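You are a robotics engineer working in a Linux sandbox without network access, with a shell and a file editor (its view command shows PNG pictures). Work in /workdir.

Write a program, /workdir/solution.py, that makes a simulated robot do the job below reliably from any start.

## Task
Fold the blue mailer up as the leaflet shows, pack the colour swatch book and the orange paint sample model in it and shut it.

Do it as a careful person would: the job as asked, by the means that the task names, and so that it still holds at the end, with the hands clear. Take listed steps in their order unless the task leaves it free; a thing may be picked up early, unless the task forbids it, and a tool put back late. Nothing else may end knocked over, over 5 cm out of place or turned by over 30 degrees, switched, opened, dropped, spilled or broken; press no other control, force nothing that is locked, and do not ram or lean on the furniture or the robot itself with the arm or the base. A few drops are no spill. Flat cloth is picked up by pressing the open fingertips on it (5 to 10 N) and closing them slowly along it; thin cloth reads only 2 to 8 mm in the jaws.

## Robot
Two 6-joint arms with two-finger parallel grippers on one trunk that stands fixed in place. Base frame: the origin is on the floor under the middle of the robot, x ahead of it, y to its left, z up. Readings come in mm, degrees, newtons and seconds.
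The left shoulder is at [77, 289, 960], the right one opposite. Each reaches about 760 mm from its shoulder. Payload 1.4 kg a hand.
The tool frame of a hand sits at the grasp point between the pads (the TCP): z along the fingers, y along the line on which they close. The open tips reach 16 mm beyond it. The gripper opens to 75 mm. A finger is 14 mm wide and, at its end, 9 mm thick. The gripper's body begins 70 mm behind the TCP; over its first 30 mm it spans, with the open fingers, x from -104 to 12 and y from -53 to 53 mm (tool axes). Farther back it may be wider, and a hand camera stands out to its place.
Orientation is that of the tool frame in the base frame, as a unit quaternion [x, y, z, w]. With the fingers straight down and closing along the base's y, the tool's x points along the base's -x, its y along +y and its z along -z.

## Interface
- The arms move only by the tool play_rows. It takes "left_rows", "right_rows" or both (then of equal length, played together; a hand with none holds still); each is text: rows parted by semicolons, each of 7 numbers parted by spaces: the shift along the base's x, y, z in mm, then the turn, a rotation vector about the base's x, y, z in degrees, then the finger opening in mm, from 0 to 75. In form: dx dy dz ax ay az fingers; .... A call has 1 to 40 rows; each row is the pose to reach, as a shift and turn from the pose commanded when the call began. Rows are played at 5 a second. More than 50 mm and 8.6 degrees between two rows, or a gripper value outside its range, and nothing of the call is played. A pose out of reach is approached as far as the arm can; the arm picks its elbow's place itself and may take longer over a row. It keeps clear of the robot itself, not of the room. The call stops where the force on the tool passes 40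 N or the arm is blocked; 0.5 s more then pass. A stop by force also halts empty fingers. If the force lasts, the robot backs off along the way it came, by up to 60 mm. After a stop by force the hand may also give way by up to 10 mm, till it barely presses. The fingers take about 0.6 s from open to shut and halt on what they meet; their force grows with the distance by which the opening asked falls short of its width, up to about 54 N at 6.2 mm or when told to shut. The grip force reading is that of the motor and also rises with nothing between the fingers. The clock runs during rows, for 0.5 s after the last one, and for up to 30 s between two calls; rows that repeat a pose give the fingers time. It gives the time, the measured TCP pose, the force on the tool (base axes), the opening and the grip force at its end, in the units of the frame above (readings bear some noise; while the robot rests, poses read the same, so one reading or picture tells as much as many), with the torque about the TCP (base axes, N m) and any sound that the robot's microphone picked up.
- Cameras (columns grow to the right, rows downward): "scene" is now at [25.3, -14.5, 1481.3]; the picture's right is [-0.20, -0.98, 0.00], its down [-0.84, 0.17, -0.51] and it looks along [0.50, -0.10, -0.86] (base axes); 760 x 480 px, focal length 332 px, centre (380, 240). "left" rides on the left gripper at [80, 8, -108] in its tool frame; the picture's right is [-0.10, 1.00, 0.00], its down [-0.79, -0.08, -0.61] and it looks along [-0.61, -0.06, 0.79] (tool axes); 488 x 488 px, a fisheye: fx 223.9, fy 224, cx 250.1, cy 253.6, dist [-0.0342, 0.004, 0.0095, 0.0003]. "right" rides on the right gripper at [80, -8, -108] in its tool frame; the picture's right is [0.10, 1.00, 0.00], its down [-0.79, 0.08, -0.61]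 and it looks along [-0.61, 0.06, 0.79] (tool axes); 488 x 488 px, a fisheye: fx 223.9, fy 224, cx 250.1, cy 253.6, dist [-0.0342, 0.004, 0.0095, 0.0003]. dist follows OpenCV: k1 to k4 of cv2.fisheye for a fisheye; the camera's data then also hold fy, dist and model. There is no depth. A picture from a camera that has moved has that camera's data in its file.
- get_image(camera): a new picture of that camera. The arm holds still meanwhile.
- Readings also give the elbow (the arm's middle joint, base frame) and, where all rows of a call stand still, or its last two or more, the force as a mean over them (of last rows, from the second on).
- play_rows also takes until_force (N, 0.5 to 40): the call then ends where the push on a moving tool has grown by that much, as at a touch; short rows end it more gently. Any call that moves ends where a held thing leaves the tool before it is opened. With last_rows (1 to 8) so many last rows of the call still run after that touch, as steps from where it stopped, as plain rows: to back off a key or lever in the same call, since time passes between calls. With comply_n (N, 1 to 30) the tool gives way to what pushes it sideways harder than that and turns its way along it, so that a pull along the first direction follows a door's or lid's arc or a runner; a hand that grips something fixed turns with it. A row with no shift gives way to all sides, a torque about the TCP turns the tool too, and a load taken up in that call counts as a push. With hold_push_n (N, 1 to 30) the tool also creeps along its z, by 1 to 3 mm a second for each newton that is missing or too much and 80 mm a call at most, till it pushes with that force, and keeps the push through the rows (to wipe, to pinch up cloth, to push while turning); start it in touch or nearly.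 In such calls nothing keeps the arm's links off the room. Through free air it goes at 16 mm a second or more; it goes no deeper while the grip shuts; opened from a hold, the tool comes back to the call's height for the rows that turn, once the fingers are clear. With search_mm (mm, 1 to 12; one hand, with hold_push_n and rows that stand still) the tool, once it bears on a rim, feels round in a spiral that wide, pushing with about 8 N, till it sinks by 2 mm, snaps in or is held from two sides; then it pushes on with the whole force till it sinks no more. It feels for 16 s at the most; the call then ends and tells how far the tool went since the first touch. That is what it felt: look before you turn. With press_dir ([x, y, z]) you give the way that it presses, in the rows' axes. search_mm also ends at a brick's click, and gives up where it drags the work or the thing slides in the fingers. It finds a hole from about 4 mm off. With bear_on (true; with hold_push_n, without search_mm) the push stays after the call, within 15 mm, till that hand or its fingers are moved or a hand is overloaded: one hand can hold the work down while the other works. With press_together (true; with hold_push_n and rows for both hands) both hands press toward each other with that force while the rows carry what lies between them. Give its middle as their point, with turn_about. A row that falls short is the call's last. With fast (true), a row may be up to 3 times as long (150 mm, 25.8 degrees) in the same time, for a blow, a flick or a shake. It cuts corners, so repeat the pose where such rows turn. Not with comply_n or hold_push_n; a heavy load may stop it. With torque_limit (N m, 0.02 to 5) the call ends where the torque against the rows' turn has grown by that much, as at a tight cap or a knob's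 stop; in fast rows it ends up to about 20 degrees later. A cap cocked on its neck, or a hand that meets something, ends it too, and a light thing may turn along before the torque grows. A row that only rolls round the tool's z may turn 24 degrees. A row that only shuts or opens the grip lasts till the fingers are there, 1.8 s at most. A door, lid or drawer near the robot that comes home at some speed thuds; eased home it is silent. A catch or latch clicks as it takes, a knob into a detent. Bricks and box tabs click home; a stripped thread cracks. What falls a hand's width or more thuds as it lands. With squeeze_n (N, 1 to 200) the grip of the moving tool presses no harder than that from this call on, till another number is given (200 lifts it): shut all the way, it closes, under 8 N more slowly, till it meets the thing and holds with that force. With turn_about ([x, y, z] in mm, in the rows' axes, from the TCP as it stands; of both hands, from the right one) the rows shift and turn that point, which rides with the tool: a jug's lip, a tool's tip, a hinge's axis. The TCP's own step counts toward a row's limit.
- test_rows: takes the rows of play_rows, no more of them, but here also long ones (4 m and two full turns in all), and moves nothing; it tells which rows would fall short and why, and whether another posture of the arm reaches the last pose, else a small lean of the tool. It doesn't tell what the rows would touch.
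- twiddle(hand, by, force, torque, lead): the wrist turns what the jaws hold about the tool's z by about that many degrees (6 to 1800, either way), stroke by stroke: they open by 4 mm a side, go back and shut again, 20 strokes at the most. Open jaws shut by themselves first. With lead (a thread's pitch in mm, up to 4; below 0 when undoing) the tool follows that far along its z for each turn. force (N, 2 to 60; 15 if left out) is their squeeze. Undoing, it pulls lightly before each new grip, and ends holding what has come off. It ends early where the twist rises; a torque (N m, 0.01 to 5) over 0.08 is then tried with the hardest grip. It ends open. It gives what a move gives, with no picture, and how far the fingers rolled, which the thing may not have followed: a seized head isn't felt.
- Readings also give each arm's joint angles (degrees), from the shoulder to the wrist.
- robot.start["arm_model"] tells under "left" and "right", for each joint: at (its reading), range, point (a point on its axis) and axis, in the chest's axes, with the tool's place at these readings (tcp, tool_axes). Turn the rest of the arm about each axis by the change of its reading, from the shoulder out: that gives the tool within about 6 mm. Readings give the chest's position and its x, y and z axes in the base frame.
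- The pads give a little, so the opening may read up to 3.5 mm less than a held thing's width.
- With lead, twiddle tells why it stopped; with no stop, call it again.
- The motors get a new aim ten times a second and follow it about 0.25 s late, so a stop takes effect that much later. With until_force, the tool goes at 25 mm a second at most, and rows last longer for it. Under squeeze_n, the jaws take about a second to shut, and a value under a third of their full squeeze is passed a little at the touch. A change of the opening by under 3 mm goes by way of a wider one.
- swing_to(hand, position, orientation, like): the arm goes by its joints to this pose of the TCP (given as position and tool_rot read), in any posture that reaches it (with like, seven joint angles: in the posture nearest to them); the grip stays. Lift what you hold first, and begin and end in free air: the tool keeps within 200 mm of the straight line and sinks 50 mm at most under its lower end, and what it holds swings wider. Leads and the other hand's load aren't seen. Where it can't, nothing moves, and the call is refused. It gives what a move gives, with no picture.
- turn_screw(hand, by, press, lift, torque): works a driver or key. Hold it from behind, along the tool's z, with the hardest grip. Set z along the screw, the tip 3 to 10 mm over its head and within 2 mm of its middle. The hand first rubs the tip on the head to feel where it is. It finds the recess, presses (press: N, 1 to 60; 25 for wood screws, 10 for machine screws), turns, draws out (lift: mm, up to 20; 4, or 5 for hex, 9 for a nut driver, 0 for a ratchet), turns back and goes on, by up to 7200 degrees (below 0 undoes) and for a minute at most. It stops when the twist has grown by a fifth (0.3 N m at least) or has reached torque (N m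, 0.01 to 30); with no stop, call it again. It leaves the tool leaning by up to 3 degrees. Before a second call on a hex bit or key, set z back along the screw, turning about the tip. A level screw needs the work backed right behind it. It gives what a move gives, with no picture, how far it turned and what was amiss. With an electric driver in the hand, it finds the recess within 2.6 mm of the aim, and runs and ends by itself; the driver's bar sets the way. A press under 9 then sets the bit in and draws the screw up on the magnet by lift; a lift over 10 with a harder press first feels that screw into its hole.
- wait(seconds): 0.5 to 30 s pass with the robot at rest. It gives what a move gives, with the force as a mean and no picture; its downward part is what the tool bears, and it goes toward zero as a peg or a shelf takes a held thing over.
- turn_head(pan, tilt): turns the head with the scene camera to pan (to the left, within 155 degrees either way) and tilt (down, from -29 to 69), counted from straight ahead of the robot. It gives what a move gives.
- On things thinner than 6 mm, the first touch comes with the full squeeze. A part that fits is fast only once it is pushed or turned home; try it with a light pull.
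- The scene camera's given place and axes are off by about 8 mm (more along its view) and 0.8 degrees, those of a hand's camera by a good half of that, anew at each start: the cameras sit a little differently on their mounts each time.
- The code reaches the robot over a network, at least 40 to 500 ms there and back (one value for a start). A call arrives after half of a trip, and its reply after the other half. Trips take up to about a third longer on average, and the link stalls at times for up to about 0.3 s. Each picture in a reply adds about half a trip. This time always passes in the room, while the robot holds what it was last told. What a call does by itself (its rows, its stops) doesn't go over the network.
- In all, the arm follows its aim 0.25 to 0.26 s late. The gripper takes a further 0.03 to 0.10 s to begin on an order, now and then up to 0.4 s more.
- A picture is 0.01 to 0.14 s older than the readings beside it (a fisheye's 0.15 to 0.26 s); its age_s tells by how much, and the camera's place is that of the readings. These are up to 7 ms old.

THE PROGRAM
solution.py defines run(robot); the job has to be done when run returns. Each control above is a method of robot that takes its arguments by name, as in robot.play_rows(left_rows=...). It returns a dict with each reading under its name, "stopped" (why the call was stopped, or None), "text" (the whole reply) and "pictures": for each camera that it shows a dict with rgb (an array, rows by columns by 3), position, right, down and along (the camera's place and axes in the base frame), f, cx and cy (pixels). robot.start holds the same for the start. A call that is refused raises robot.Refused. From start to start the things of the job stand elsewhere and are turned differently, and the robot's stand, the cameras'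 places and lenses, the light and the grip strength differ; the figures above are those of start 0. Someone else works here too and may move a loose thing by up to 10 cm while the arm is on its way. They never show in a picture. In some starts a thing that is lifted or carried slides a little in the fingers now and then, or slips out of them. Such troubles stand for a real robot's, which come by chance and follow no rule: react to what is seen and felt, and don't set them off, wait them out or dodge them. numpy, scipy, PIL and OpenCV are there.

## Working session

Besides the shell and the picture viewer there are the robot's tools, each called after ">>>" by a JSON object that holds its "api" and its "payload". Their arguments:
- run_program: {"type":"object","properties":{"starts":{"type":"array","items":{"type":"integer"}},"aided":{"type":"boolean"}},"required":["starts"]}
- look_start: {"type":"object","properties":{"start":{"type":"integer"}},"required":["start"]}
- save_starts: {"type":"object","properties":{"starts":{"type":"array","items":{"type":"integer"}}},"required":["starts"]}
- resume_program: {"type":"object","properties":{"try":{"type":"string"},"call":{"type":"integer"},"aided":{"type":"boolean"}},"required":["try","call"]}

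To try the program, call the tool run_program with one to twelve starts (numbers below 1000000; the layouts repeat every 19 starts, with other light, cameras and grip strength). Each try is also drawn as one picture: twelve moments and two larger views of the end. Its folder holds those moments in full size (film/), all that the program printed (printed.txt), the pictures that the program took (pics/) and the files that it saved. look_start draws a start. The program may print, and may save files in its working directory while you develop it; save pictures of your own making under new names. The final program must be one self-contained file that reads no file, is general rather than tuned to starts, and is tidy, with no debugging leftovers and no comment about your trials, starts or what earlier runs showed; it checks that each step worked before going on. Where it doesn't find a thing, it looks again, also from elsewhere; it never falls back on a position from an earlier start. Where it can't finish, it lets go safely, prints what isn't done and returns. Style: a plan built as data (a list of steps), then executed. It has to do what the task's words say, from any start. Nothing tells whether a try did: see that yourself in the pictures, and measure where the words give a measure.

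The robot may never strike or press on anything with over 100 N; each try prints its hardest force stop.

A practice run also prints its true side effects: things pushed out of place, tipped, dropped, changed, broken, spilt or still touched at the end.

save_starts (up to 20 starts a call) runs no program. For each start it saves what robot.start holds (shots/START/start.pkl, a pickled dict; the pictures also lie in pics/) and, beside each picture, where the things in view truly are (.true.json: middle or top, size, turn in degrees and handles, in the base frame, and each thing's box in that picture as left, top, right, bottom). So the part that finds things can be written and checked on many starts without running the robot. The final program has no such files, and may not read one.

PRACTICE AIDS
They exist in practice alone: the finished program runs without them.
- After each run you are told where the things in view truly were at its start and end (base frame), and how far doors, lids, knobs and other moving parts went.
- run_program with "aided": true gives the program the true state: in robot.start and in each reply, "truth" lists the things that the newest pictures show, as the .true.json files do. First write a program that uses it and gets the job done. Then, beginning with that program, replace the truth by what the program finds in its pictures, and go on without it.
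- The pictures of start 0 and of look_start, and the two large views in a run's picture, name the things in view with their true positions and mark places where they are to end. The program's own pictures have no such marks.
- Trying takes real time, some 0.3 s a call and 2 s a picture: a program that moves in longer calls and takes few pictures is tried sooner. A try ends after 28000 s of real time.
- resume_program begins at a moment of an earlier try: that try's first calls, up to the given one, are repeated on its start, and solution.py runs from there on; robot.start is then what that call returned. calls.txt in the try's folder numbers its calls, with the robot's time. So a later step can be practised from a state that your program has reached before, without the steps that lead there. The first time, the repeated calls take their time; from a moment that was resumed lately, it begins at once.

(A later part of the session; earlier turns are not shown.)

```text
truly, parts that move: blue mailer right front ear turns from 90 (shut) to 0 (open) degrees: -0 at the start, -23.8 to 139.5 on the way, 89.4 at the end; blue mailer right outer wall turns from 90 (shut) to 0 (open) degrees: -0 at the start, -0 to 90.4 on the way, 89.6 at the end; blue mailer right wall top turns from 90 (shut) to 0 (open) degrees: -0 at the start, -0.1 to 94 on the way, 82.7 at the end; blue mailer front wall turns from 90 (shut) to 0 (open) degrees: 0 at the start, 0 to 146.8 on the way, 83.5 at the end; blue mailer right inner wall turns from 90 (shut) to 0 (open) degrees: -0 at the start, -0 to 98.7 on the way, 96.6 at the end; blue mailer right back ear turns from 90 (shut) to 0 (open) degrees: 0 at the start, -8 to 147.3 on the way, 89.5 at the end; blue mailer back wall turns from 90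 (shut) to 0 (open) degrees: -0 at the start, -0.2 to 140.1 on the way, 91.3 at the end; blue mailer left front ear turns from 90 (shut) to 0 (open) degrees: -0 at the start, -23.8 to 144 on the way, 89.4 at the end

start 25: the program ran to its end; ended at 1019 s after 505 calls; force stops 0; side effects: none; picture: runs/038_start25/film.png
truly, at the start (base frame, mm): blue mailer middle [481.0, 114.0, 741.0], turned -77.0 degrees; colour swatch book middle [475.0, -227.0, 752.0], turned -91.0 degrees; blue mailer inside top [485.0, 115.0, 743.0], turned -77.0 degrees; orange paint sample model middle [399.0, -228.0, 753.0], turned -86.0 degrees; blue mailer left inner wall middle [438.0, 295.0, 741.0], turned to -0.0 degrees (shut 90.0, open 0.0); blue mailer left wall top middle [446.0, 263.0, 741.0], turned to -0.0 degrees (shut 90.0, open 0.0); blue mailer left outer wall middle [454.0, 230.0, 741.0], turned to -0.0 degrees (shut 90.0, open 0.0); blue mailer left front ear middle [378.0, 200.0, 741.0], turned to -0.0 degrees (shut 90.0, open 0.0); blue mailer left back ear middle [535.0, 237.0, 741.0], turned to 0.0 degrees (shut 90.0, open 0.0); white sample tray middle [439.0, -228.0, 745.0], turned -89.0 degrees; blue mailer left lid wing middle [616.0, 248.0, 741.0], turned to 0.0 degrees (shut 90.0, open 0.0)
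truly, at the end (base frame, mm): blue mailer middle [357.0, 234.0, 741.0], turned -30.0 degrees; blue mailer left wall top middle [283.0, 276.0, 803.0], turned to 80.8 degrees (shut 90.0, open 0.0); blue mailer left lid wing middle [287.0, 269.0, 800.0], turned to 88.5 degrees (shut 90.0, open 0.0); blue mailer left outer wall middle [280.0, 278.0, 772.0], turned to 89.6 degrees (shut 90.0, open 0.0); blue mailer left inner wall middle [286.0, 274.0, 774.0], turned to 98.4 degrees (shut 90.0, open 0.0); blue mailer lid middle [358.0, 237.0, 820.0], turned to 67.7 degrees (shut 90.0, open 0.0); blue mailer left front ear middle [266.0, 248.0, 773.0], turned to 89.4 degrees (shut 90.0, open 0.0); blue mailer back wall middle [382.0, 278.0, 772.0], turned to 91.3 degrees (shut 90.0, open 0.0); blue mailer tuck flap middle [333.0, 192.0, 812.0], turned to 99.0 degrees (shut 90.0, open 0.0); blue mailer front wall middle [329.0, 186.0, 771.0], turned to 82.5 degrees (shut 90.0, open 0.0); blue mailer right inner wall middle [427.0, 194.0, 774.0], turned to 98.2 degrees (shut 90.0, open 0.0); blue mailer right outer wall middle [434.0, 190.0, 772.0], turned to 89.6 degrees (shut 90.0, open 0.0); blue mailer right front ear middle [414.0, 163.0, 773.0], turned to 89.4 degrees (shut 90.0, open 0.0); white sample tray middle [450.0, -225.0, 745.0], turned -89.0 degrees
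truly, parts that move: blue mailer left inner wall turns from 90 (shut) to 0 (open) degrees: -0 at the start, -0 to 104.3 on the way, 98.4 at the end; blue mailer left wall top turns from 90 (shut) to 0 (open) degrees: -0 at the start, -0 to 98.4 on the way, 80.8 at the end; blue mailer left outer wall turns from 90 (shut) to 0 (open) degrees: -0 at the start, -0 to 90.4 on the way, 89.6 at the end; blue mailer left front ear turns from 90 (shut) to 0 (open) degrees: -0 at the start, -16.4 to 145.1 on the way, 89.4 at the end; blue mailer left back ear turns from 90 (shut) to 0 (open) degrees: 0 at the start, -1.1 to 133.3 on the way, 89.4 at the end; blue mailer left lid wing turns from 90 (shut) to 0 (open) degrees: 0 at the start, 0 to 145.7 on the way, 88.5 at the end; blue mailer front wall turns from 90 (shut) to 0 (open) degrees: 0 at the start, 0 to 144 on the way, 82.5 at the end; blue mailer back wall turns from 90 (shut) to 0 (open) degrees: -0 at the start, -0.1 to 139.7 on the way, 91.3 at the end

start 26: the program ran to its end; ended at 989 s after 493 calls; force stops 0; side effects: none; picture: runs/038_start26/film.png
truly, at the start (base frame, mm): blue mailer middle [377.0, 293.0, 741.0], turned -120.0 degrees; colour swatch book middle [551.0, -155.0, 752.0], turned -147.0 degrees; blue mailer inside top [380.0, 291.0, 743.0], turned -120.0 degrees; orange paint sample model middle [508.0, -93.0, 753.0], turned -142.0 degrees; blue mailer right outer wall middle [317.0, 190.0, 741.0], turned to -0.0 degrees (shut 90.0, open 0.0); blue mailer right front ear middle [253.0, 240.0, 741.0], turned to -0.0 degrees (shut 90.0, open 0.0); blue mailer right wall top middle [300.0, 161.0, 741.0], turned to -0.0 degrees (shut 90.0, open 0.0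); blue mailer front wall middle [306.0, 334.0, 741.0], turned to 0.0 degrees (shut 90.0, open 0.0); blue mailer right inner wall middle [284.0, 132.0, 741.0], turned to -0.0 degrees (shut 90.0, open 0.0); blue mailer right back ear middle [393.0, 160.0, 741.0], turned to 0.0 degrees (shut 90.0, open 0.0); blue mailer back wall middle [448.0, 252.0, 741.0], turned to -0.0 degrees (shut 90.0, open 0.0); blue mailer left front ear middle [361.0, 427.0, 741.0], turned to -0.0 degrees (shut 90.0, open 0.0); blue mailer right lid wing middle [468.0, 126.0, 741.0], turned to 0.0 degrees (shut 90.0, open 0.0); blue mailer left outer wall middle [436.0, 396.0, 741.0], turned to -0.0 degrees (shut 90.0, open 0.0); blue mailer lid middle [518.0, 212.0, 741.0], turned to -0.0 degrees (shut 90.0, open 0.0); blue mailer left back ear middle [500.0, 346.0, 741.0], turned to 0.0 degrees (shut 90.0, open 0.0)
truly, at the end (base frame, mm): blue mailer middle [544.0, 214.0, 741.0], turned -48.0 degrees; colour swatch book middle [540.0, 207.0, 751.0], turned -45.0 degrees; blue mailer inside top [547.0, 217.0, 743.0], turned -48.0 degrees; orange paint sample model middle [542.0, 206.0, 768.0], turned -45.0 degrees; blue mailer left wall top middle [487.0, 277.0, 803.0], turned to 82.6 degrees (shut 90.0, open 0.0); blue mailer left lid wing middle [490.0, 268.0, 814.0], turned to 90.9 degrees (shut 90.0, open 0.0); blue mailer left front ear middle [464.0, 256.0, 772.0], turned to 89.4 degrees (shut 90.0, open 0.0); blue mailer left outer wall middle [485.0, 279.0, 772.0], turned to 89.6 degrees (shut 90.0, open 0.0); blue mailer left inner wall middle [489.0, 274.0, 774.0], turned to 96.7 degrees (shut 90.0, open 0.0); blue mailer tuck flap middle [502.0, 175.0, 859.0], turned to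 38.9 degrees (shut 90.0, open 0.0); blue mailer lid middle [552.0, 221.0, 832.0], turned to 52.9 degrees (shut 90.0, open 0.0); blue mailer front wall middle [505.0, 178.0, 772.0], turned to 86.1 degrees (shut 90.0, open 0.0); blue mailer back wall middle [582.0, 248.0, 772.0], turned to 91.3 degrees (shut 90.0, open 0.0); white sample tray middle [535.0, -130.0, 745.0], turned -146.0 degrees; blue mailer right lid wing middle [594.0, 155.0, 814.0], turned to 90.9 degrees (shut 90.0, open 0.0); blue mailer right wall top middle [602.0, 151.0, 803.0], turned to 81.9 degrees (shut 90.0, open 0.0)
truly, parts that move: blue mailer right outer wall turns from 90 (shut) to 0 (open) degrees: -0 at the start, -0.1 to 90.4 on the way, 89.6 at the end; blue mailer right front ear turns from 90 (shut) to 0 (open) degrees: -0 at the start, -15.7 to 140.5 on the way, 89.4 at the end; blue mailer right wall top turns from 90 (shut) to 0 (open) degrees: -0 at the start, -0 to 96.7 on the way, 81.9 at the end; blue mailer front wall turns from 90 (shut) to 0 (open) degrees: 0 at the start, 0 to 142.1 on the way, 86.1 at the end; blue mailer right inner wall turns from 90 (shut) to 0 (open) degrees: -0 at the start, -0 to 99.9 on the way, 97.6 at the end; blue mailer right back ear turns from 90 (shut) to 0 (open) degrees: 0 at the start, -6.7 to 141 on the way, 89.4 at the end; blue mailer back wall turns from 90 (shut) to 0 (open) degrees: -0 at the start, -0.5 to 139.4 on the way, 91.3 at the end; blue mailer left front ear turns from 90 (shut) to 0 (open) degrees: -0 at the start, -14.4 to 146.5 on the way, 89.4 at the end

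start 27: the program ran to its end; ended at 596 s after 330 calls; force stops 0; side effects: none; picture: runs/038_start27/film.png
truly, at the start (base frame, mm): blue mailer middle [421.0, 258.0, 741.0], turned -178.0 degrees; colour swatch book middle [315.0, -107.0, 752.0], turned 8.0 degrees; blue mailer inside top [421.0, 254.0, 743.0], turned -178.0 degrees; orange paint sample model middle [328.0, -182.0, 753.0], turned 13.0 degrees; white sample tray middle [321.0, -143.0, 745.0], turned 10.0 degrees; blue mailer right outer wall middle [302.0, 255.0, 741.0], turned to -0.0 degrees (shut 90.0, open 0.0); blue mailer right wall top middle [268.0, 254.0, 741.0], turned to -0.0 degrees (shut 90.0, open 0.0); blue mailer right back ear middle [316.0, 174.0, 741.0], turned to 0.0 degrees (shut 90.0, open 0.0); blue mailer right inner wall middle [235.0, 252.0, 741.0], turned to -0.0 degrees (shut 90.0, open 0.0); blue mailer right lid wing middle [327.0, 93.0, 741.0], turned to 0.0 degrees (shut 90.0, open 0.0); blue mailer right front ear middle [311.0, 336.0, 741.0], turned to -0.0 degrees (shut 90.0, open 0.0); blue mailer tuck flap middle [428.0, 19.0, 741.0], turned to -0.0 degrees (shut 90.0, open 0.0); blue mailer back wall middle [423.0, 176.0, 741.0], turned to -0.0 degrees (shut 90.0, open 0.0); blue mailer front wall middle [418.0, 340.0, 741.0], turned to 0.0 degrees (shut 90.0, open 0.0); blue mailer lid middle [426.0, 96.0, 741.0], turned to -0.0 degrees (shut 90.0, open 0.0); blue mailer left back ear middle [531.0, 181.0, 741.0], turned to 0.0 degrees (shut 90.0, open 0.0)
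truly, at the end (base frame, mm): blue mailer middle [357.0, 186.0, 741.0], turned -71.0 degrees; colour swatch book middle [315.0, -107.0, 752.0], turned 8.0 degrees; blue mailer inside top [360.0, 187.0, 743.0], turned -71.0 degrees; orange paint sample model middle [328.0, -182.0, 753.0], turned 13.0 degrees; blue mailer left lid wing middle [377.0, 298.0, 852.0], turned to -0.5 degrees (shut 90.0, open 0.0); blue mailer left wall top middle [329.0, 267.0, 803.0], turned to 82.0 degrees (shut 90.0, open 0.0); blue mailer left outer wall middle [328.0, 270.0, 772.0], turned to 89.6 degrees (shut 90.0, open 0.0); blue mailer tuck flap middle [410.0, 204.0, 929.0], turned to 0.3 degrees (shut 90.0, open 0.0); blue mailer lid middle [409.0, 204.0, 852.0], turned to 1.2 degrees (shut 90.0, open 0.0); blue mailer front wall middle [306.0, 169.0, 772.0], turned to 86.0 degrees (shut 90.0, open 0.0); white sample tray middle [321.0, -143.0, 745.0], turned 10.0 degrees; blue mailer right front ear middle [355.0, 93.0, 772.0], turned to 83.8 degrees (shut 90.0, open 0.0); blue mailer right back ear middle [413.0, 115.0, 771.0], turned to 88.6 degrees (shut 90.0, open 0.0); blue mailer right inner wall middle [393.0, 79.0, 823.0], turned to 7.5 degrees (shut 90.0, open 0.0); blue mailer right outer wall middle [391.0, 84.0, 765.0], turned to 51.1 degrees (shut 90.0, open 0.0); blue mailer right wall top middle [397.0, 67.0, 792.0], turned to 54.4 degrees (shut 90.0, open 0.0)
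truly, parts that move: blue mailer right outer wall turns from 90 (shut) to 0 (open) degrees: -0 at the start, -0 to 90.4 on the way, 51.1 at the end; blue mailer right wall top turns from 90 (shut) to 0 (open) degrees: -0 at the start, -0.1 to 95.5 on the way, 54.4 at the end; blue mailer right back ear turns from 90 (shut) to 0 (open) degrees: 0 at the start, -7.7 to 149.7 on the way, 88.6 at the end; blue mailer right inner wall turns from 90 (shut) to 0 (open) degrees: -0 at the start, -0 to 22 on the way, 7.5 at the end; blue mailer right lid wing turns from 90 (shut) to 0 (open) degrees: 0 at the start, -1.9 to 0.6 on the way, -0.6 at the end; blue mailer right front ear turns from 90 (shut) to 0 (open) degrees: -0 at the start, -25.5 to 141.9 on the way, 83.8 at the end; blue mailer tuck flap turns from 90 (shut) to 0 (open) degrees: -0 at the start, -1.4 to 2.3 on the way, 0.3 at the end; blue mailer back wall turns from 90 (shut) to 0 (open) degrees: -0 at the start, -0.1 to 139.9 on the way, 87.6 at the end

start 28: the program ran to its end; ended at 1021 s after 515 calls; force stops 0; side effects: none; picture: runs/038_start28/film.png
truly, at the start (base frame, mm): blue mailer middle [462.0, 254.0, 741.0], turned -53.0 degrees; colour swatch book middle [508.0, -80.0, 752.0], turned 168.0 degrees; blue mailer inside top [465.0, 257.0, 743.0], turned -53.0 degrees; orange paint sample model middle [521.0, -5.0, 753.0], turned 173.0 degrees; blue mailer left front ear middle [333.0, 292.0, 741.0], turned to -0.0 degrees (shut 90.0, open 0.0); blue mailer front wall middle [397.0, 205.0, 741.0], turned to 0.0 degrees (shut 90.0, open 0.0); blue mailer left outer wall middle [390.0, 349.0, 741.0], turned to -0.0 degrees (shut 90.0, open 0.0); blue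 mailer left wall top middle [370.0, 376.0, 741.0], turned to -0.0 degrees (shut 90.0, open 0.0); blue mailer left inner wall middle [350.0, 403.0, 741.0], turned to -0.0 degrees (shut 90.0, open 0.0); blue mailer right front ear middle [462.0, 120.0, 741.0], turned to -0.0 degrees (shut 90.0, open 0.0); blue mailer left back ear middle [461.0, 389.0, 741.0], turned to 0.0 degrees (shut 90.0, open 0.0); blue mailer back wall middle [527.0, 304.0, 741.0], turned to -0.0 degrees (shut 90.0, open 0.0); blue mailer right outer wall middle [534.0, 159.0, 741.0], turned to -0.0 degrees (shut 90.0, open 0.0); blue mailer right wall top middle [554.0, 132.0, 741.0], turned to -0.0 degrees (shut 90.0, open 0.0); blue mailer right back ear middle [591.0, 217.0, 741.0], turned to 0.0 degrees (shut 90.0, open 0.0); blue mailer left lid wing middle [532.0, 431.0, 741.0], turned to 0.0 degrees (shut 90.0, open 0.0)
truly, at the end (base frame, mm): blue mailer middle [459.0, 162.0, 741.0], turned -33.0 degrees; colour swatch book middle [453.0, 154.0, 751.0], turned -31.0 degrees; blue mailer inside top [461.0, 166.0, 743.0], turned -33.0 degrees; orange paint sample model middle [457.0, 156.0, 768.0], turned 145.0 degrees; blue mailer left wall top middle [387.0, 209.0, 803.0], turned to 86.2 degrees (shut 90.0, open 0.0); blue mailer left lid wing middle [392.0, 202.0, 814.0], turned to 88.1 degrees (shut 90.0, open 0.0); blue mailer left outer wall middle [384.0, 210.0, 772.0], turned to 89.6 degrees (shut 90.0, open 0.0); blue mailer left inner wall middle [390.0, 207.0, 773.0], turned to 93.1 degrees (shut 90.0, open 0.0); blue mailer left front ear middle [371.0, 183.0, 771.0], turned to 89.4 degrees (shut 90.0, open 0.0); blue mailer lid middle [464.0, 170.0, 832.0], turned to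 52.6 degrees (shut 90.0, open 0.0); blue mailer back wall middle [486.0, 205.0, 772.0], turned to 91.3 degrees (shut 90.0, open 0.0); blue mailer tuck flap middle [429.0, 117.0, 848.0], turned to 64.5 degrees (shut 90.0, open 0.0); blue mailer front wall middle [430.0, 118.0, 772.0], turned to 87.8 degrees (shut 90.0, open 0.0); blue mailer right lid wing middle [522.0, 117.0, 814.0], turned to 88.1 degrees (shut 90.0, open 0.0); blue mailer right wall top middle [530.0, 116.0, 803.0], turned to 86.7 degrees (shut 90.0, open 0.0); blue mailer right inner wall middle [527.0, 118.0, 773.0], turned to 92.6 degrees (shut 90.0, open 0.0)
truly, parts that move: blue mailer left front ear turns from 90 (shut) to 0 (open) degrees: -0 at the start, -24.9 to 146.2 on the way, 89.4 at the end; blue mailer front wall turns from 90 (shut) to 0 (open) degrees: 0 at the start, 0 to 147.2 on the way, 87.8 at the end; blue mailer left outer wall turns from 90 (shut) to 0 (open) degrees: -0 at the start, -0 to 90.4 on the way, 89.6 at the end; blue mailer left wall top turns from 90 (shut) to 0 (open) degrees: -0 at the start, -0 to 98.3 on the way, 86.2 at the end; blue mailer left inner wall turns from 90 (shut) to 0 (open) degrees: -0 at the start, -0 to 107.9 on the way, 93.1 at the end; blue mailer right front ear turns from 90 (shut) to 0 (open) degrees: -0 at the start, -24.9 to 147.7 on the way, 89.4 at the end; blue mailer left back ear turns from 90 (shut) to 0 (open) degrees: 0 at the start, -1.1 to 144.6 on the way, 89.4 at the end; blue mailer back wall turns from 90 (shut) to 0 (open) degrees: -0 at the start, -0.1 to 140 on the way, 91.3 at the end

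start 29: the program ran to its end; ended at 529 s after 326 calls; force stops 0; side effects: none; picture: runs/038_start29/film.png
truly, at the start (base frame, mm): blue mailer middle [439.0, 159.0, 741.0], turned -115.0 degrees; colour swatch book middle [530.0, -186.0, 752.0], turned -82.0 degrees; blue mailer inside top [443.0, 157.0, 743.0], turned -115.0 degrees; orange paint sample model middle [455.0, -199.0, 753.0], turned -77.0 degrees; blue mailer front wall middle [365.0, 193.0, 741.0], turned to 0.0 degrees (shut 90.0, open 0.0); blue mailer right front ear middle [321.0, 95.0, 741.0], turned to -0.0 degrees (shut 90.0, open 0.0); blue mailer right outer wall middle [389.0, 51.0, 741.0], turned to -0.0 degrees (shut 90.0, open 0.0); blue mailer left front ear middle [411.0, 290.0, 741.0], turned to -0.0 degrees (shut 90.0, open 0.0); blue mailer right wall top middle [375.0, 20.0, 741.0], turned to -0.0 degrees (shut 90.0, open 0.0); blue mailer back wall middle [514.0, 124.0, 741.0], turned to -0.0 degrees (shut 90.0, open 0.0); blue mailer left outer wall middle [489.0, 267.0, 741.0], turned to -0.0 degrees (shut 90.0, open 0.0); blue mailer right inner wall middle [361.0, -10.0, 741.0], turned to -0.0 degrees (shut 90.0, open 0.0); blue mailer right back ear middle [467.0, 27.0, 741.0], turned to 0.0 degrees (shut 90.0, open 0.0); blue mailer left wall top middle [503.0, 297.0, 741.0], turned to -0.0 degrees (shut 90.0, open 0.0); blue mailer left back ear middle [557.0, 222.0, 741.0], turned to 0.0 degrees (shut 90.0, open 0.0); blue mailer left inner wall middle [517.0, 327.0, 741.0], turned to -0.0 degrees (shut 90.0, open 0.0)
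truly, at the end (base frame, mm): blue mailer middle [368.0, 150.0, 741.0], turned -75.0 degrees; colour swatch book middle [530.0, -186.0, 752.0], turned -82.0 degrees; blue mailer inside top [372.0, 151.0, 743.0], turned -75.0 degrees; orange paint sample model middle [455.0, -199.0, 753.0], turned -77.0 degrees; blue mailer left lid wing middle [394.0, 261.0, 852.0], turned to 0.1 degrees (shut 90.0, open 0.0); blue mailer left wall top middle [345.0, 232.0, 803.0], turned to 81.8 degrees (shut 90.0, open 0.0); blue mailer left outer wall middle [345.0, 236.0, 772.0], turned to 89.6 degrees (shut 90.0, open 0.0); blue mailer tuck flap middle [422.0, 165.0, 929.0], turned to -0.0 degrees (shut 90.0, open 0.0); blue mailer front wall middle [317.0, 136.0, 772.0], turned to 86.8 degrees (shut 90.0, open 0.0); white sample tray middle [495.0, -192.0, 745.0], turned -80.0 degrees; blue mailer right lid wing middle [447.0, 69.0, 852.0], turned to 0.5 degrees (shut 90.0, open 0.0); blue mailer right front ear middle [362.0, 59.0, 772.0], turned to 87.1 degrees (shut 90.0, open 0.0); blue mailer right back ear middle [420.0, 76.0, 771.0], turned to 89.7 degrees (shut 90.0, open 0.0); blue mailer right inner wall middle [399.0, 37.0, 824.0], turned to 0.8 degrees (shut 90.0, open 0.0); blue mailer right outer wall middle [397.0, 47.0, 765.0], turned to 51.1 degrees (shut 90.0, open 0.0); blue mailer right wall top middle [402.0, 29.0, 792.0], turned to 53.1 degrees (shut 90.0, open 0.0)
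truly, parts that move: blue mailer front wall turns from 90 (shut) to 0 (open) degrees: 0 at the start, 0 to 146.8 on the way, 86.8 at the end; blue mailer right front ear turns from 90 (shut) to 0 (open) degrees: -0 at the start, -23.9 to 147.4 on the way, 87.1 at the end; blue mailer right outer wall turns from 90 (shut) to 0 (open) degrees: -0 at the start, -0 to 90.4 on the way, 51.1 at the end; blue mailer left front ear turns from 90 (shut) to 0 (open) degrees: -0 at the start, -23.9 to 145.4 on the way, 89.4 at the end; blue mailer right wall top turns from 90 (shut) to 0 (open) degrees: -0 at the start, -0 to 93.5 on the way, 53.1 at the end; blue mailer back wall turns from 90 (shut) to 0 (open) degrees: -0 at the start, -0 to 140.1 on the way, 87.8 at the end; blue mailer left outer wall turns from 90 (shut) to 0 (open) degrees: -0 at the start, -0 to 90.4 on the way, 89.6 at the end; blue mailer right inner wall turns from 90 (shut) to 0 (open) degrees: -0 at the start, -0 to 12.4 on the way, 0.8 at the end

start 31: the program ran to its end; ended at 990 s after 481 calls; force stops 0; side effects: none; picture: runs/038_start31/film.png
truly, at the start (base frame, mm): blue mailer middle [490.0, 245.0, 741.0], turned -73.0 degrees; colour swatch book middle [487.0, -173.0, 752.0], turned 144.0 degrees; blue mailer inside top [494.0, 246.0, 743.0], turned -73.0 degrees; orange paint sample model middle [529.0, -110.0, 753.0], turned 149.0 degrees; blue mailer left inner wall middle [436.0, 422.0, 741.0], turned to -0.0 degrees (shut 90.0, open 0.0); blue mailer left wall top middle [445.0, 391.0, 741.0], turned to -0.0 degrees (shut 90.0, open 0.0); blue mailer left front ear middle [382.0, 324.0, 741.0], turned to -0.0 degrees (shut 90.0, open 0.0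); blue mailer left outer wall middle [455.0, 358.0, 741.0], turned to -0.0 degrees (shut 90.0, open 0.0); blue mailer left back ear middle [536.0, 371.0, 741.0], turned to 0.0 degrees (shut 90.0, open 0.0); white sample tray middle [507.0, -143.0, 745.0], turned 146.0 degrees; blue mailer front wall middle [412.0, 221.0, 741.0], turned to 0.0 degrees (shut 90.0, open 0.0); blue mailer left lid wing middle [617.0, 387.0, 741.0], turned to 0.0 degrees (shut 90.0, open 0.0)
truly, at the end (base frame, mm): blue mailer middle [419.0, 57.0, 741.0], turned -43.0 degrees; blue mailer inside top [422.0, 60.0, 743.0], turned -43.0 degrees; blue mailer left wall top middle [357.0, 115.0, 803.0], turned to 82.1 degrees (shut 90.0, open 0.0); blue mailer left outer wall middle [355.0, 118.0, 772.0], turned to 89.6 degrees (shut 90.0, open 0.0); blue mailer left lid wing middle [363.0, 110.0, 782.0], turned to 88.9 degrees (shut 90.0, open 0.0); blue mailer left inner wall middle [360.0, 113.0, 774.0], turned to 97.1 degrees (shut 90.0, open 0.0); blue mailer left front ear middle [336.0, 93.0, 772.0], turned to 89.4 degrees (shut 90.0, open 0.0); blue mailer back wall middle [454.0, 94.0, 772.0], turned to 91.3 degrees (shut 90.0, open 0.0); white sample tray middle [506.0, -146.0, 745.0], turned 146.0 degrees; blue mailer lid middle [420.0, 57.0, 804.0], turned to 86.8 degrees (shut 90.0, open 0.0); blue mailer tuck flap middle [386.0, 21.0, 779.0], turned to 92.3 degrees (shut 90.0, open 0.0); blue mailer front wall middle [383.0, 18.0, 772.0], turned to 86.5 degrees (shut 90.0, open 0.0); blue mailer right front ear middle [460.0, -24.0, 772.0], turned to 89.4 degrees (shut 90.0, open 0.0)
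truly, parts that move: blue mailer left inner wall turns from 90 (shut) to 0 (open) degrees: -0 at the start, -0.1 to 99.7 on the way, 97.1 at the end; blue mailer left wall top turns from 90 (shut) to 0 (open) degrees: -0 at the start, -0.1 to 97.9 on the way, 82.1 at the end; blue mailer left front ear turns from 90 (shut) to 0 (open) degrees: -0 at the start, -24.7 to 144 on the way, 89.4 at the end; blue mailer left outer wall turns from 90 (shut) to 0 (open) degrees: -0 at the start, -0 to 90.4 on the way, 89.6 at the end; blue mailer left back ear turns from 90 (shut) to 0 (open) degrees: 0 at the start, -1.1 to 138.8 on the way, 89.4 at the end; blue mailer front wall turns from 90 (shut) to 0 (open) degrees: 0 at the start, 0 to 147.1 on the way, 86.5 at the end; blue mailer left lid wing turns from 90 (shut) to 0 (open) degrees: 0 at the start, 0 to 149.4 on the way, 88.9 at the end; blue mailer back wall turns from 90 (shut) to 0 (open) degrees: -0 at the start, -0.1 to 139.1 on the way, 91.3 at the end

start 36: the program ran to its end; ended at 911 s after 528 calls; force stops 1, the hardest at 40 N; side effects: none; picture: runs/038_start36/film.png
truly, at the start (base frame, mm): blue mailer middle [429.0, 126.0, 741.0], turned 138.0 degrees; colour swatch book middle [385.0, -326.0, 752.0], turned 168.0 degrees; blue mailer inside top [426.0, 123.0, 743.0], turned 138.0 degrees; orange paint sample model middle [398.0, -251.0, 753.0], turned 173.0 degrees; blue mailer right inner wall middle [290.0, 250.0, 741.0], turned to -0.0 degrees (shut 90.0, open 0.0); blue mailer right wall top middle [314.0, 228.0, 741.0], turned to -0.0 degrees (shut 90.0, open 0.0); blue mailer right front ear middle [402.0, 258.0, 741.0], turned to -0.0 degrees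 (shut 90.0, open 0.0); blue mailer right outer wall middle [340.0, 205.0, 741.0], turned to -0.0 degrees (shut 90.0, open 0.0); white sample tray middle [391.0, -290.0, 745.0], turned 170.0 degrees; blue mailer right back ear middle [295.0, 137.0, 741.0], turned to 0.0 degrees (shut 90.0, open 0.0); blue mailer front wall middle [483.0, 188.0, 741.0], turned to 0.0 degrees (shut 90.0, open 0.0); blue mailer right lid wing middle [247.0, 71.0, 741.0], turned to 0.0 degrees (shut 90.0, open 0.0)
truly, at the end (base frame, mm): blue mailer middle [261.0, 49.0, 741.0], turned -62.0 degrees; colour swatch book middle [259.0, 73.0, 751.0], turned -62.0 degrees; blue mailer inside top [264.0, 51.0, 743.0], turned -62.0 degrees; orange paint sample model middle [221.0, 61.0, 752.0], turned -62.0 degrees; white sample tray middle [391.0, -295.0, 745.0], turned 170.0 degrees; blue mailer left lid wing middle [237.0, 125.0, 844.0], turned to 86.1 degrees (shut 90.0, open 0.0); blue mailer left wall top middle [221.0, 124.0, 803.0], turned to 82.8 degrees (shut 90.0, open 0.0); blue mailer left outer wall middle [219.0, 127.0, 772.0], turned to 89.6 degrees (shut 90.0, open 0.0); blue mailer left inner wall middle [222.0, 121.0, 774.0], turned to 96.5 degrees (shut 90.0, open 0.0); blue mailer left front ear middle [195.0, 110.0, 771.0], turned to 89.4 degrees (shut 90.0, open 0.0); blue mailer lid middle [292.0, 66.0, 850.0], turned to 15.6 degrees (shut 90.0, open 0.0); blue mailer tuck flap middle [257.0, 47.0, 890.0], turned to 89.8 degrees (shut 90.0, open 0.0); blue mailer back wall middle [306.0, 73.0, 772.0], turned to 91.1 degrees (shut 90.0, open 0.0); blue mailer right front ear middle [275.0, -40.0, 771.0], turned to 89.5 degrees (shut 90.0, open 0.0); blue mailer right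 lid wing middle [311.0, -14.0, 844.0], turned to 83.8 degrees (shut 90.0, open 0.0); blue mailer right wall top middle [301.0, -26.0, 803.0], turned to 79.9 degrees (shut 90.0, open 0.0)
truly, parts that move: blue mailer right inner wall turns from 90 (shut) to 0 (open) degrees: -0 at the start, -0 to 110 on the way, 99.3 at the end; blue mailer right wall top turns from 90 (shut) to 0 (open) degrees: -0 at the start, -0 to 98.9 on the way, 79.9 at the end; blue mailer right front ear turns from 90 (shut) to 0 (open) degrees: -0 at the start, -27.9 to 141.7 on the way, 89.5 at the end; blue mailer right outer wall turns from 90 (shut) to 0 (open) degrees: -0 at the start, -0 to 90.4 on the way, 89.6 at the end; blue mailer right back ear turns from 90 (shut) to 0 (open) degrees: 0 at the start, -7.7 to 144.2 on the way, 89.4 at the end; blue mailer front wall turns from 90 (shut) to 0 (open) degrees: 0 at the start, -0.1 to 148.6 on the way, 89.3 at the end; blue mailer right lid wing turns from 90 (shut) to 0 (open) degrees: 0 at the start, 0 to 142.5 on the way, 83.8 at the end; blue mailer back wall turns from 90 (shut) to 0 (open) degrees: -0 at the start, -0.1 to 139.9 on the way, 91.1 at the end

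start 37: the program ran to its end; ended at 1000 s after 518 calls; force stops 0; side effects: sample box on the floor; picture: runs/038_start37/film.png
truly, at the start (base frame, mm): blue mailer middle [461.0, 132.0, 741.0], turned -63.0 degrees; colour swatch book middle [522.0, -256.0, 752.0], turned -155.0 degrees; blue mailer inside top [465.0, 134.0, 743.0], turned -63.0 degrees; orange paint sample model middle [487.0, -188.0, 753.0], turned -150.0 degrees; blue mailer left front ear middle [340.0, 191.0, 741.0], turned to -0.0 degrees (shut 90.0, open 0.0); blue mailer front wall middle [388.0, 95.0, 741.0], turned to 0.0 degrees (shut 90.0, open 0.0); blue mailer left outer wall middle [406.0, 238.0, 741.0], turned to -0.0 degrees (shut 90.0, open 0.0); blue mailer left wall top middle [391.0, 268.0, 741.0], turned to -0.0 degrees (shut 90.0, open 0.0); blue mailer left inner wall middle [376.0, 297.0, 741.0], turned to -0.0 degrees (shut 90.0, open 0.0); blue mailer left back ear middle [483.0, 264.0, 741.0], turned to 0.0 degrees (shut 90.0, open 0.0); blue mailer back wall middle [534.0, 170.0, 741.0], turned to -0.0 degrees (shut 90.0, open 0.0); blue mailer right front ear middle [439.0, 0.0, 741.0], turned to -0.0 degrees (shut 90.0, open 0.0); blue mailer right outer wall middle [516.0, 26.0, 741.0], turned to -0.0 degrees (shut 90.0, open 0.0); blue mailer left lid wing middle [560.0, 295.0, 741.0], turned to 0.0 degrees (shut 90.0, open 0.0); blue mailer right back ear middle [582.0, 73.0, 741.0], turned to 0.0 degrees (shut 90.0, open 0.0); blue mailer right wall top middle [531.0, -4.0, 741.0], turned to -0.0 degrees (shut 90.0, open 0.0)
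truly, at the end (base frame, mm): blue mailer middle [305.0, -94.0, 25.0], turned 107.0 degrees; blue mailer inside top [302.0, -95.0, 29.0], turned 107.0 degrees; orange paint sample model middle [343.0, -111.0, 21.0], turned 108.0 degrees; white sample tray middle [510.0, -227.0, 745.0], turned -153.0 degrees
truly, parts that move: blue mailer left front ear turns from 90 (shut) to 0 (open) degrees: -0 at the start, -18.3 to 137.6 on the way, 89.4 at the end; blue mailer front wall turns from 90 (shut) to 0 (open) degrees: 0 at the start, 0 to 144.7 on the way, 83.1 at the end; blue mailer left outer wall turns from 90 (shut) to 0 (open) degrees: -0 at the start, -0 to 90.4 on the way, 89.6 at the end; blue mailer left wall top turns from 90 (shut) to 0 (open) degrees: -0 at the start, -0.1 to 96.6 on the way, 85 at the end; blue mailer left inner wall turns from 90 (shut) to 0 (open) degrees: -0 at the start, -0 to 109.2 on the way, 95 at the end; blue mailer left back ear turns from 90 (shut) to 0 (open) degrees: 0 at the start, -1.1 to 136.8 on the way, 89.4 at the end; blue mailer back wall turns from 90 (shut) to 0 (open) degrees: -0 at the start, -0.1 to 139.6 on the way, 91.2 at the end; blue mailer right front ear turns from 90 (shut) to 0 (open) degrees: -0 at the start, -18.3 to 144.6 on the way, 89.4 at the end

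start 61: the program ran to its end; ended at 949 s after 500 calls; force stops 0; side effects: none; picture: runs/038_start61/film.png
truly, at the start (base frame, mm): blue mailer middle [452.0, 178.0, 741.0], turned -66.0 degrees; colour swatch book middle [567.0, -295.0, 752.0], turned -179.0 degrees; blue mailer inside top [456.0, 180.0, 743.0], turned -66.0 degrees; orange paint sample model middle [562.0, -219.0, 753.0], turned -174.0 degrees; blue mailer left inner wall middle [376.0, 348.0, 741.0], turned to -0.0 degrees (shut 90.0, open 0.0); blue mailer left wall top middle [390.0, 318.0, 741.0], turned to -0.0 degrees (shut 90.0, open 0.0); blue mailer left outer wall middle [404.0, 287.0, 741.0], turned to -0.0 degrees (shut 90.0, open 0.0); blue mailer left back ear middle [482.0, 309.0, 741.0], turned to 0.0 degrees (shut 90.0, open 0.0); blue mailer left front ear middle [335.0, 243.0, 741.0], turned to -0.0 degrees (shut 90.0, open 0.0); blue mailer left lid wing middle [560.0, 335.0, 741.0], turned to 0.0 degrees (shut 90.0, open 0.0); white sample tray middle [565.0, -259.0, 745.0], turned -177.0 degrees; blue mailer back wall middle [527.0, 211.0, 741.0], turned to -0.0 degrees (shut 90.0, open 0.0); blue mailer front wall middle [377.0, 145.0, 741.0], turned to 0.0 degrees (shut 90.0, open 0.0); blue mailer lid middle [600.0, 244.0, 741.0], turned to -0.0 degrees (shut 90.0, open 0.0)
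truly, at the end (base frame, mm): blue mailer middle [469.0, 106.0, 741.0], turned -50.0 degrees; colour swatch book middle [467.0, 101.0, 751.0], turned -48.0 degrees; blue mailer inside top [472.0, 109.0, 743.0], turned -50.0 degrees; orange paint sample model middle [470.0, 104.0, 768.0], turned -48.0 degrees; blue mailer left wall top middle [415.0, 172.0, 803.0], turned to 87.7 degrees (shut 90.0, open 0.0); blue mailer left lid wing middle [417.0, 163.0, 815.0], turned to 90.2 degrees (shut 90.0, open 0.0); blue mailer left outer wall middle [412.0, 174.0, 772.0], turned to 89.5 degrees (shut 90.0, open 0.0); blue mailer left inner wall middle [417.0, 169.0, 773.0], turned to 91.6 degrees (shut 90.0, open 0.0); blue mailer left front ear middle [390.0, 151.0, 773.0], turned to 89.4 degrees (shut 90.0, open 0.0); blue mailer lid middle [477.0, 113.0, 832.0], turned to 51.9 degrees (shut 90.0, open 0.0); white sample tray middle [565.0, -261.0, 745.0], turned -177.0 degrees; blue mailer tuck flap middle [427.0, 71.0, 852.0], turned to 59.0 degrees (shut 90.0, open 0.0); blue mailer back wall middle [508.0, 139.0, 772.0], turned to 91.3 degrees (shut 90.0, open 0.0); blue mailer front wall middle [428.0, 71.0, 772.0], turned to 84.7 degrees (shut 90.0, open 0.0); blue mailer right lid wing middle [516.0, 45.0, 815.0], turned to 90.7 degrees (shut 90.0, open 0.0)
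truly, parts that move: blue mailer left inner wall turns from 90 (shut) to 0 (open) degrees: -0 at the start, -0 to 100.5 on the way, 91.6 at the end; blue mailer left wall top turns from 90 (shut) to 0 (open) degrees: -0 at the start, -0 to 98.1 on the way, 87.7 at the end; blue mailer left outer wall turns from 90 (shut) to 0 (open) degrees: -0 at the start, -0.8 to 90.4 on the way, 89.5 at the end; blue mailer left back ear turns from 90 (shut) to 0 (open) degrees: 0 at the start, -1.2 to 145.4 on the way, 89.4 at the end; blue mailer left front ear turns from 90 (shut) to 0 (open) degrees: -0 at the start, -25.8 to 144.2 on the way, 89.4 at the end; blue mailer left lid wing turns from 90 (shut) to 0 (open) degrees: 0 at the start, 0 to 154.7 on the way, 90.2 at the end; blue mailer back wall turns from 90 (shut) to 0 (open) degrees: -0 at the start, -0 to 139.8 on the way, 91.3 at the end; blue mailer front wall turns from 90 (shut) to 0 (open) degrees: 0 at the start, 0 to 147.5 on the way, 84.7 at the end
```

```bash
cd /workdir; ls; wc -l *.py
```

```text
__pycache__
a1.py
a2.py
a3.py
a4.py
act.py
aud.py
box.py
cal.pkl
cal.py
cal2.py
calchk.py
calchk2.py
cl.py
cl2.py
dev.py
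drive.py
dry.py
dump.py
exp_A2.py
eye.py
fing.py
flat.py
fm.py
frc.py
geo.py
job.py
lay.py
lg
lib.py
mont.py
near.py
o1.py
o10.py
o11.py
o2.py
o3.py
o4.py
o5.py
o6.py
o7.py
o8.py
o9.py
old
pics
plan1.py
rect.py
rect2.py
rect3.py
runs
seq.py
shots
solution.py
st2.py
st3.py
st4.py
st5.py
st6.py
start0
t1.py
top.py
tr.py
v
vis.py
w1.py
ways.py
xp.py
xq.py
xr.py
z1.py
z2.py
    18 a1.py
    11 a2.py
     7 a3.py
    16 a4.py
   245 act.py
    30 aud.py
    74 box.py
    16 cal.py
    19 cal2.py
    13 calchk.py
    21 calchk2.py
    16 cl.py
    14 cl2.py
   113 dev.py
    32 drive.py
    37 dry.py
     7 dump.py
    40 exp_A2.py
   282 eye.py
    32 fing.py
    41 flat.py
    18 fm.py
     6 frc.py
   307 geo.py
   488 job.py
     6 lay.py
   127 lib.py
    15 mont.py
    32 near.py
    34 o1.py
     7 o10.py
    12 o11.py
     8 o2.py
    16 o3.py
    17 o4.py
    16 o5.py
    19 o6.py
     7 o7.py
    13 o8.py
    13 o9.py
    21 plan1.py
    25 rect.py
    24 rect2.py
    18 rect3.py
    15 seq.py
    34 solution.py
    17 st2.py
    12 st3.py
    13 st4.py
     9 st5.py
     7 st6.py
    12 t1.py
    12 top.py
     7 tr.py
    89 vis.py
     9 w1.py
   304 ways.py
    98 xp.py
    65 xq.py
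   123 xr.py
    13 z1.py
     5 z2.py
  3177 total
```

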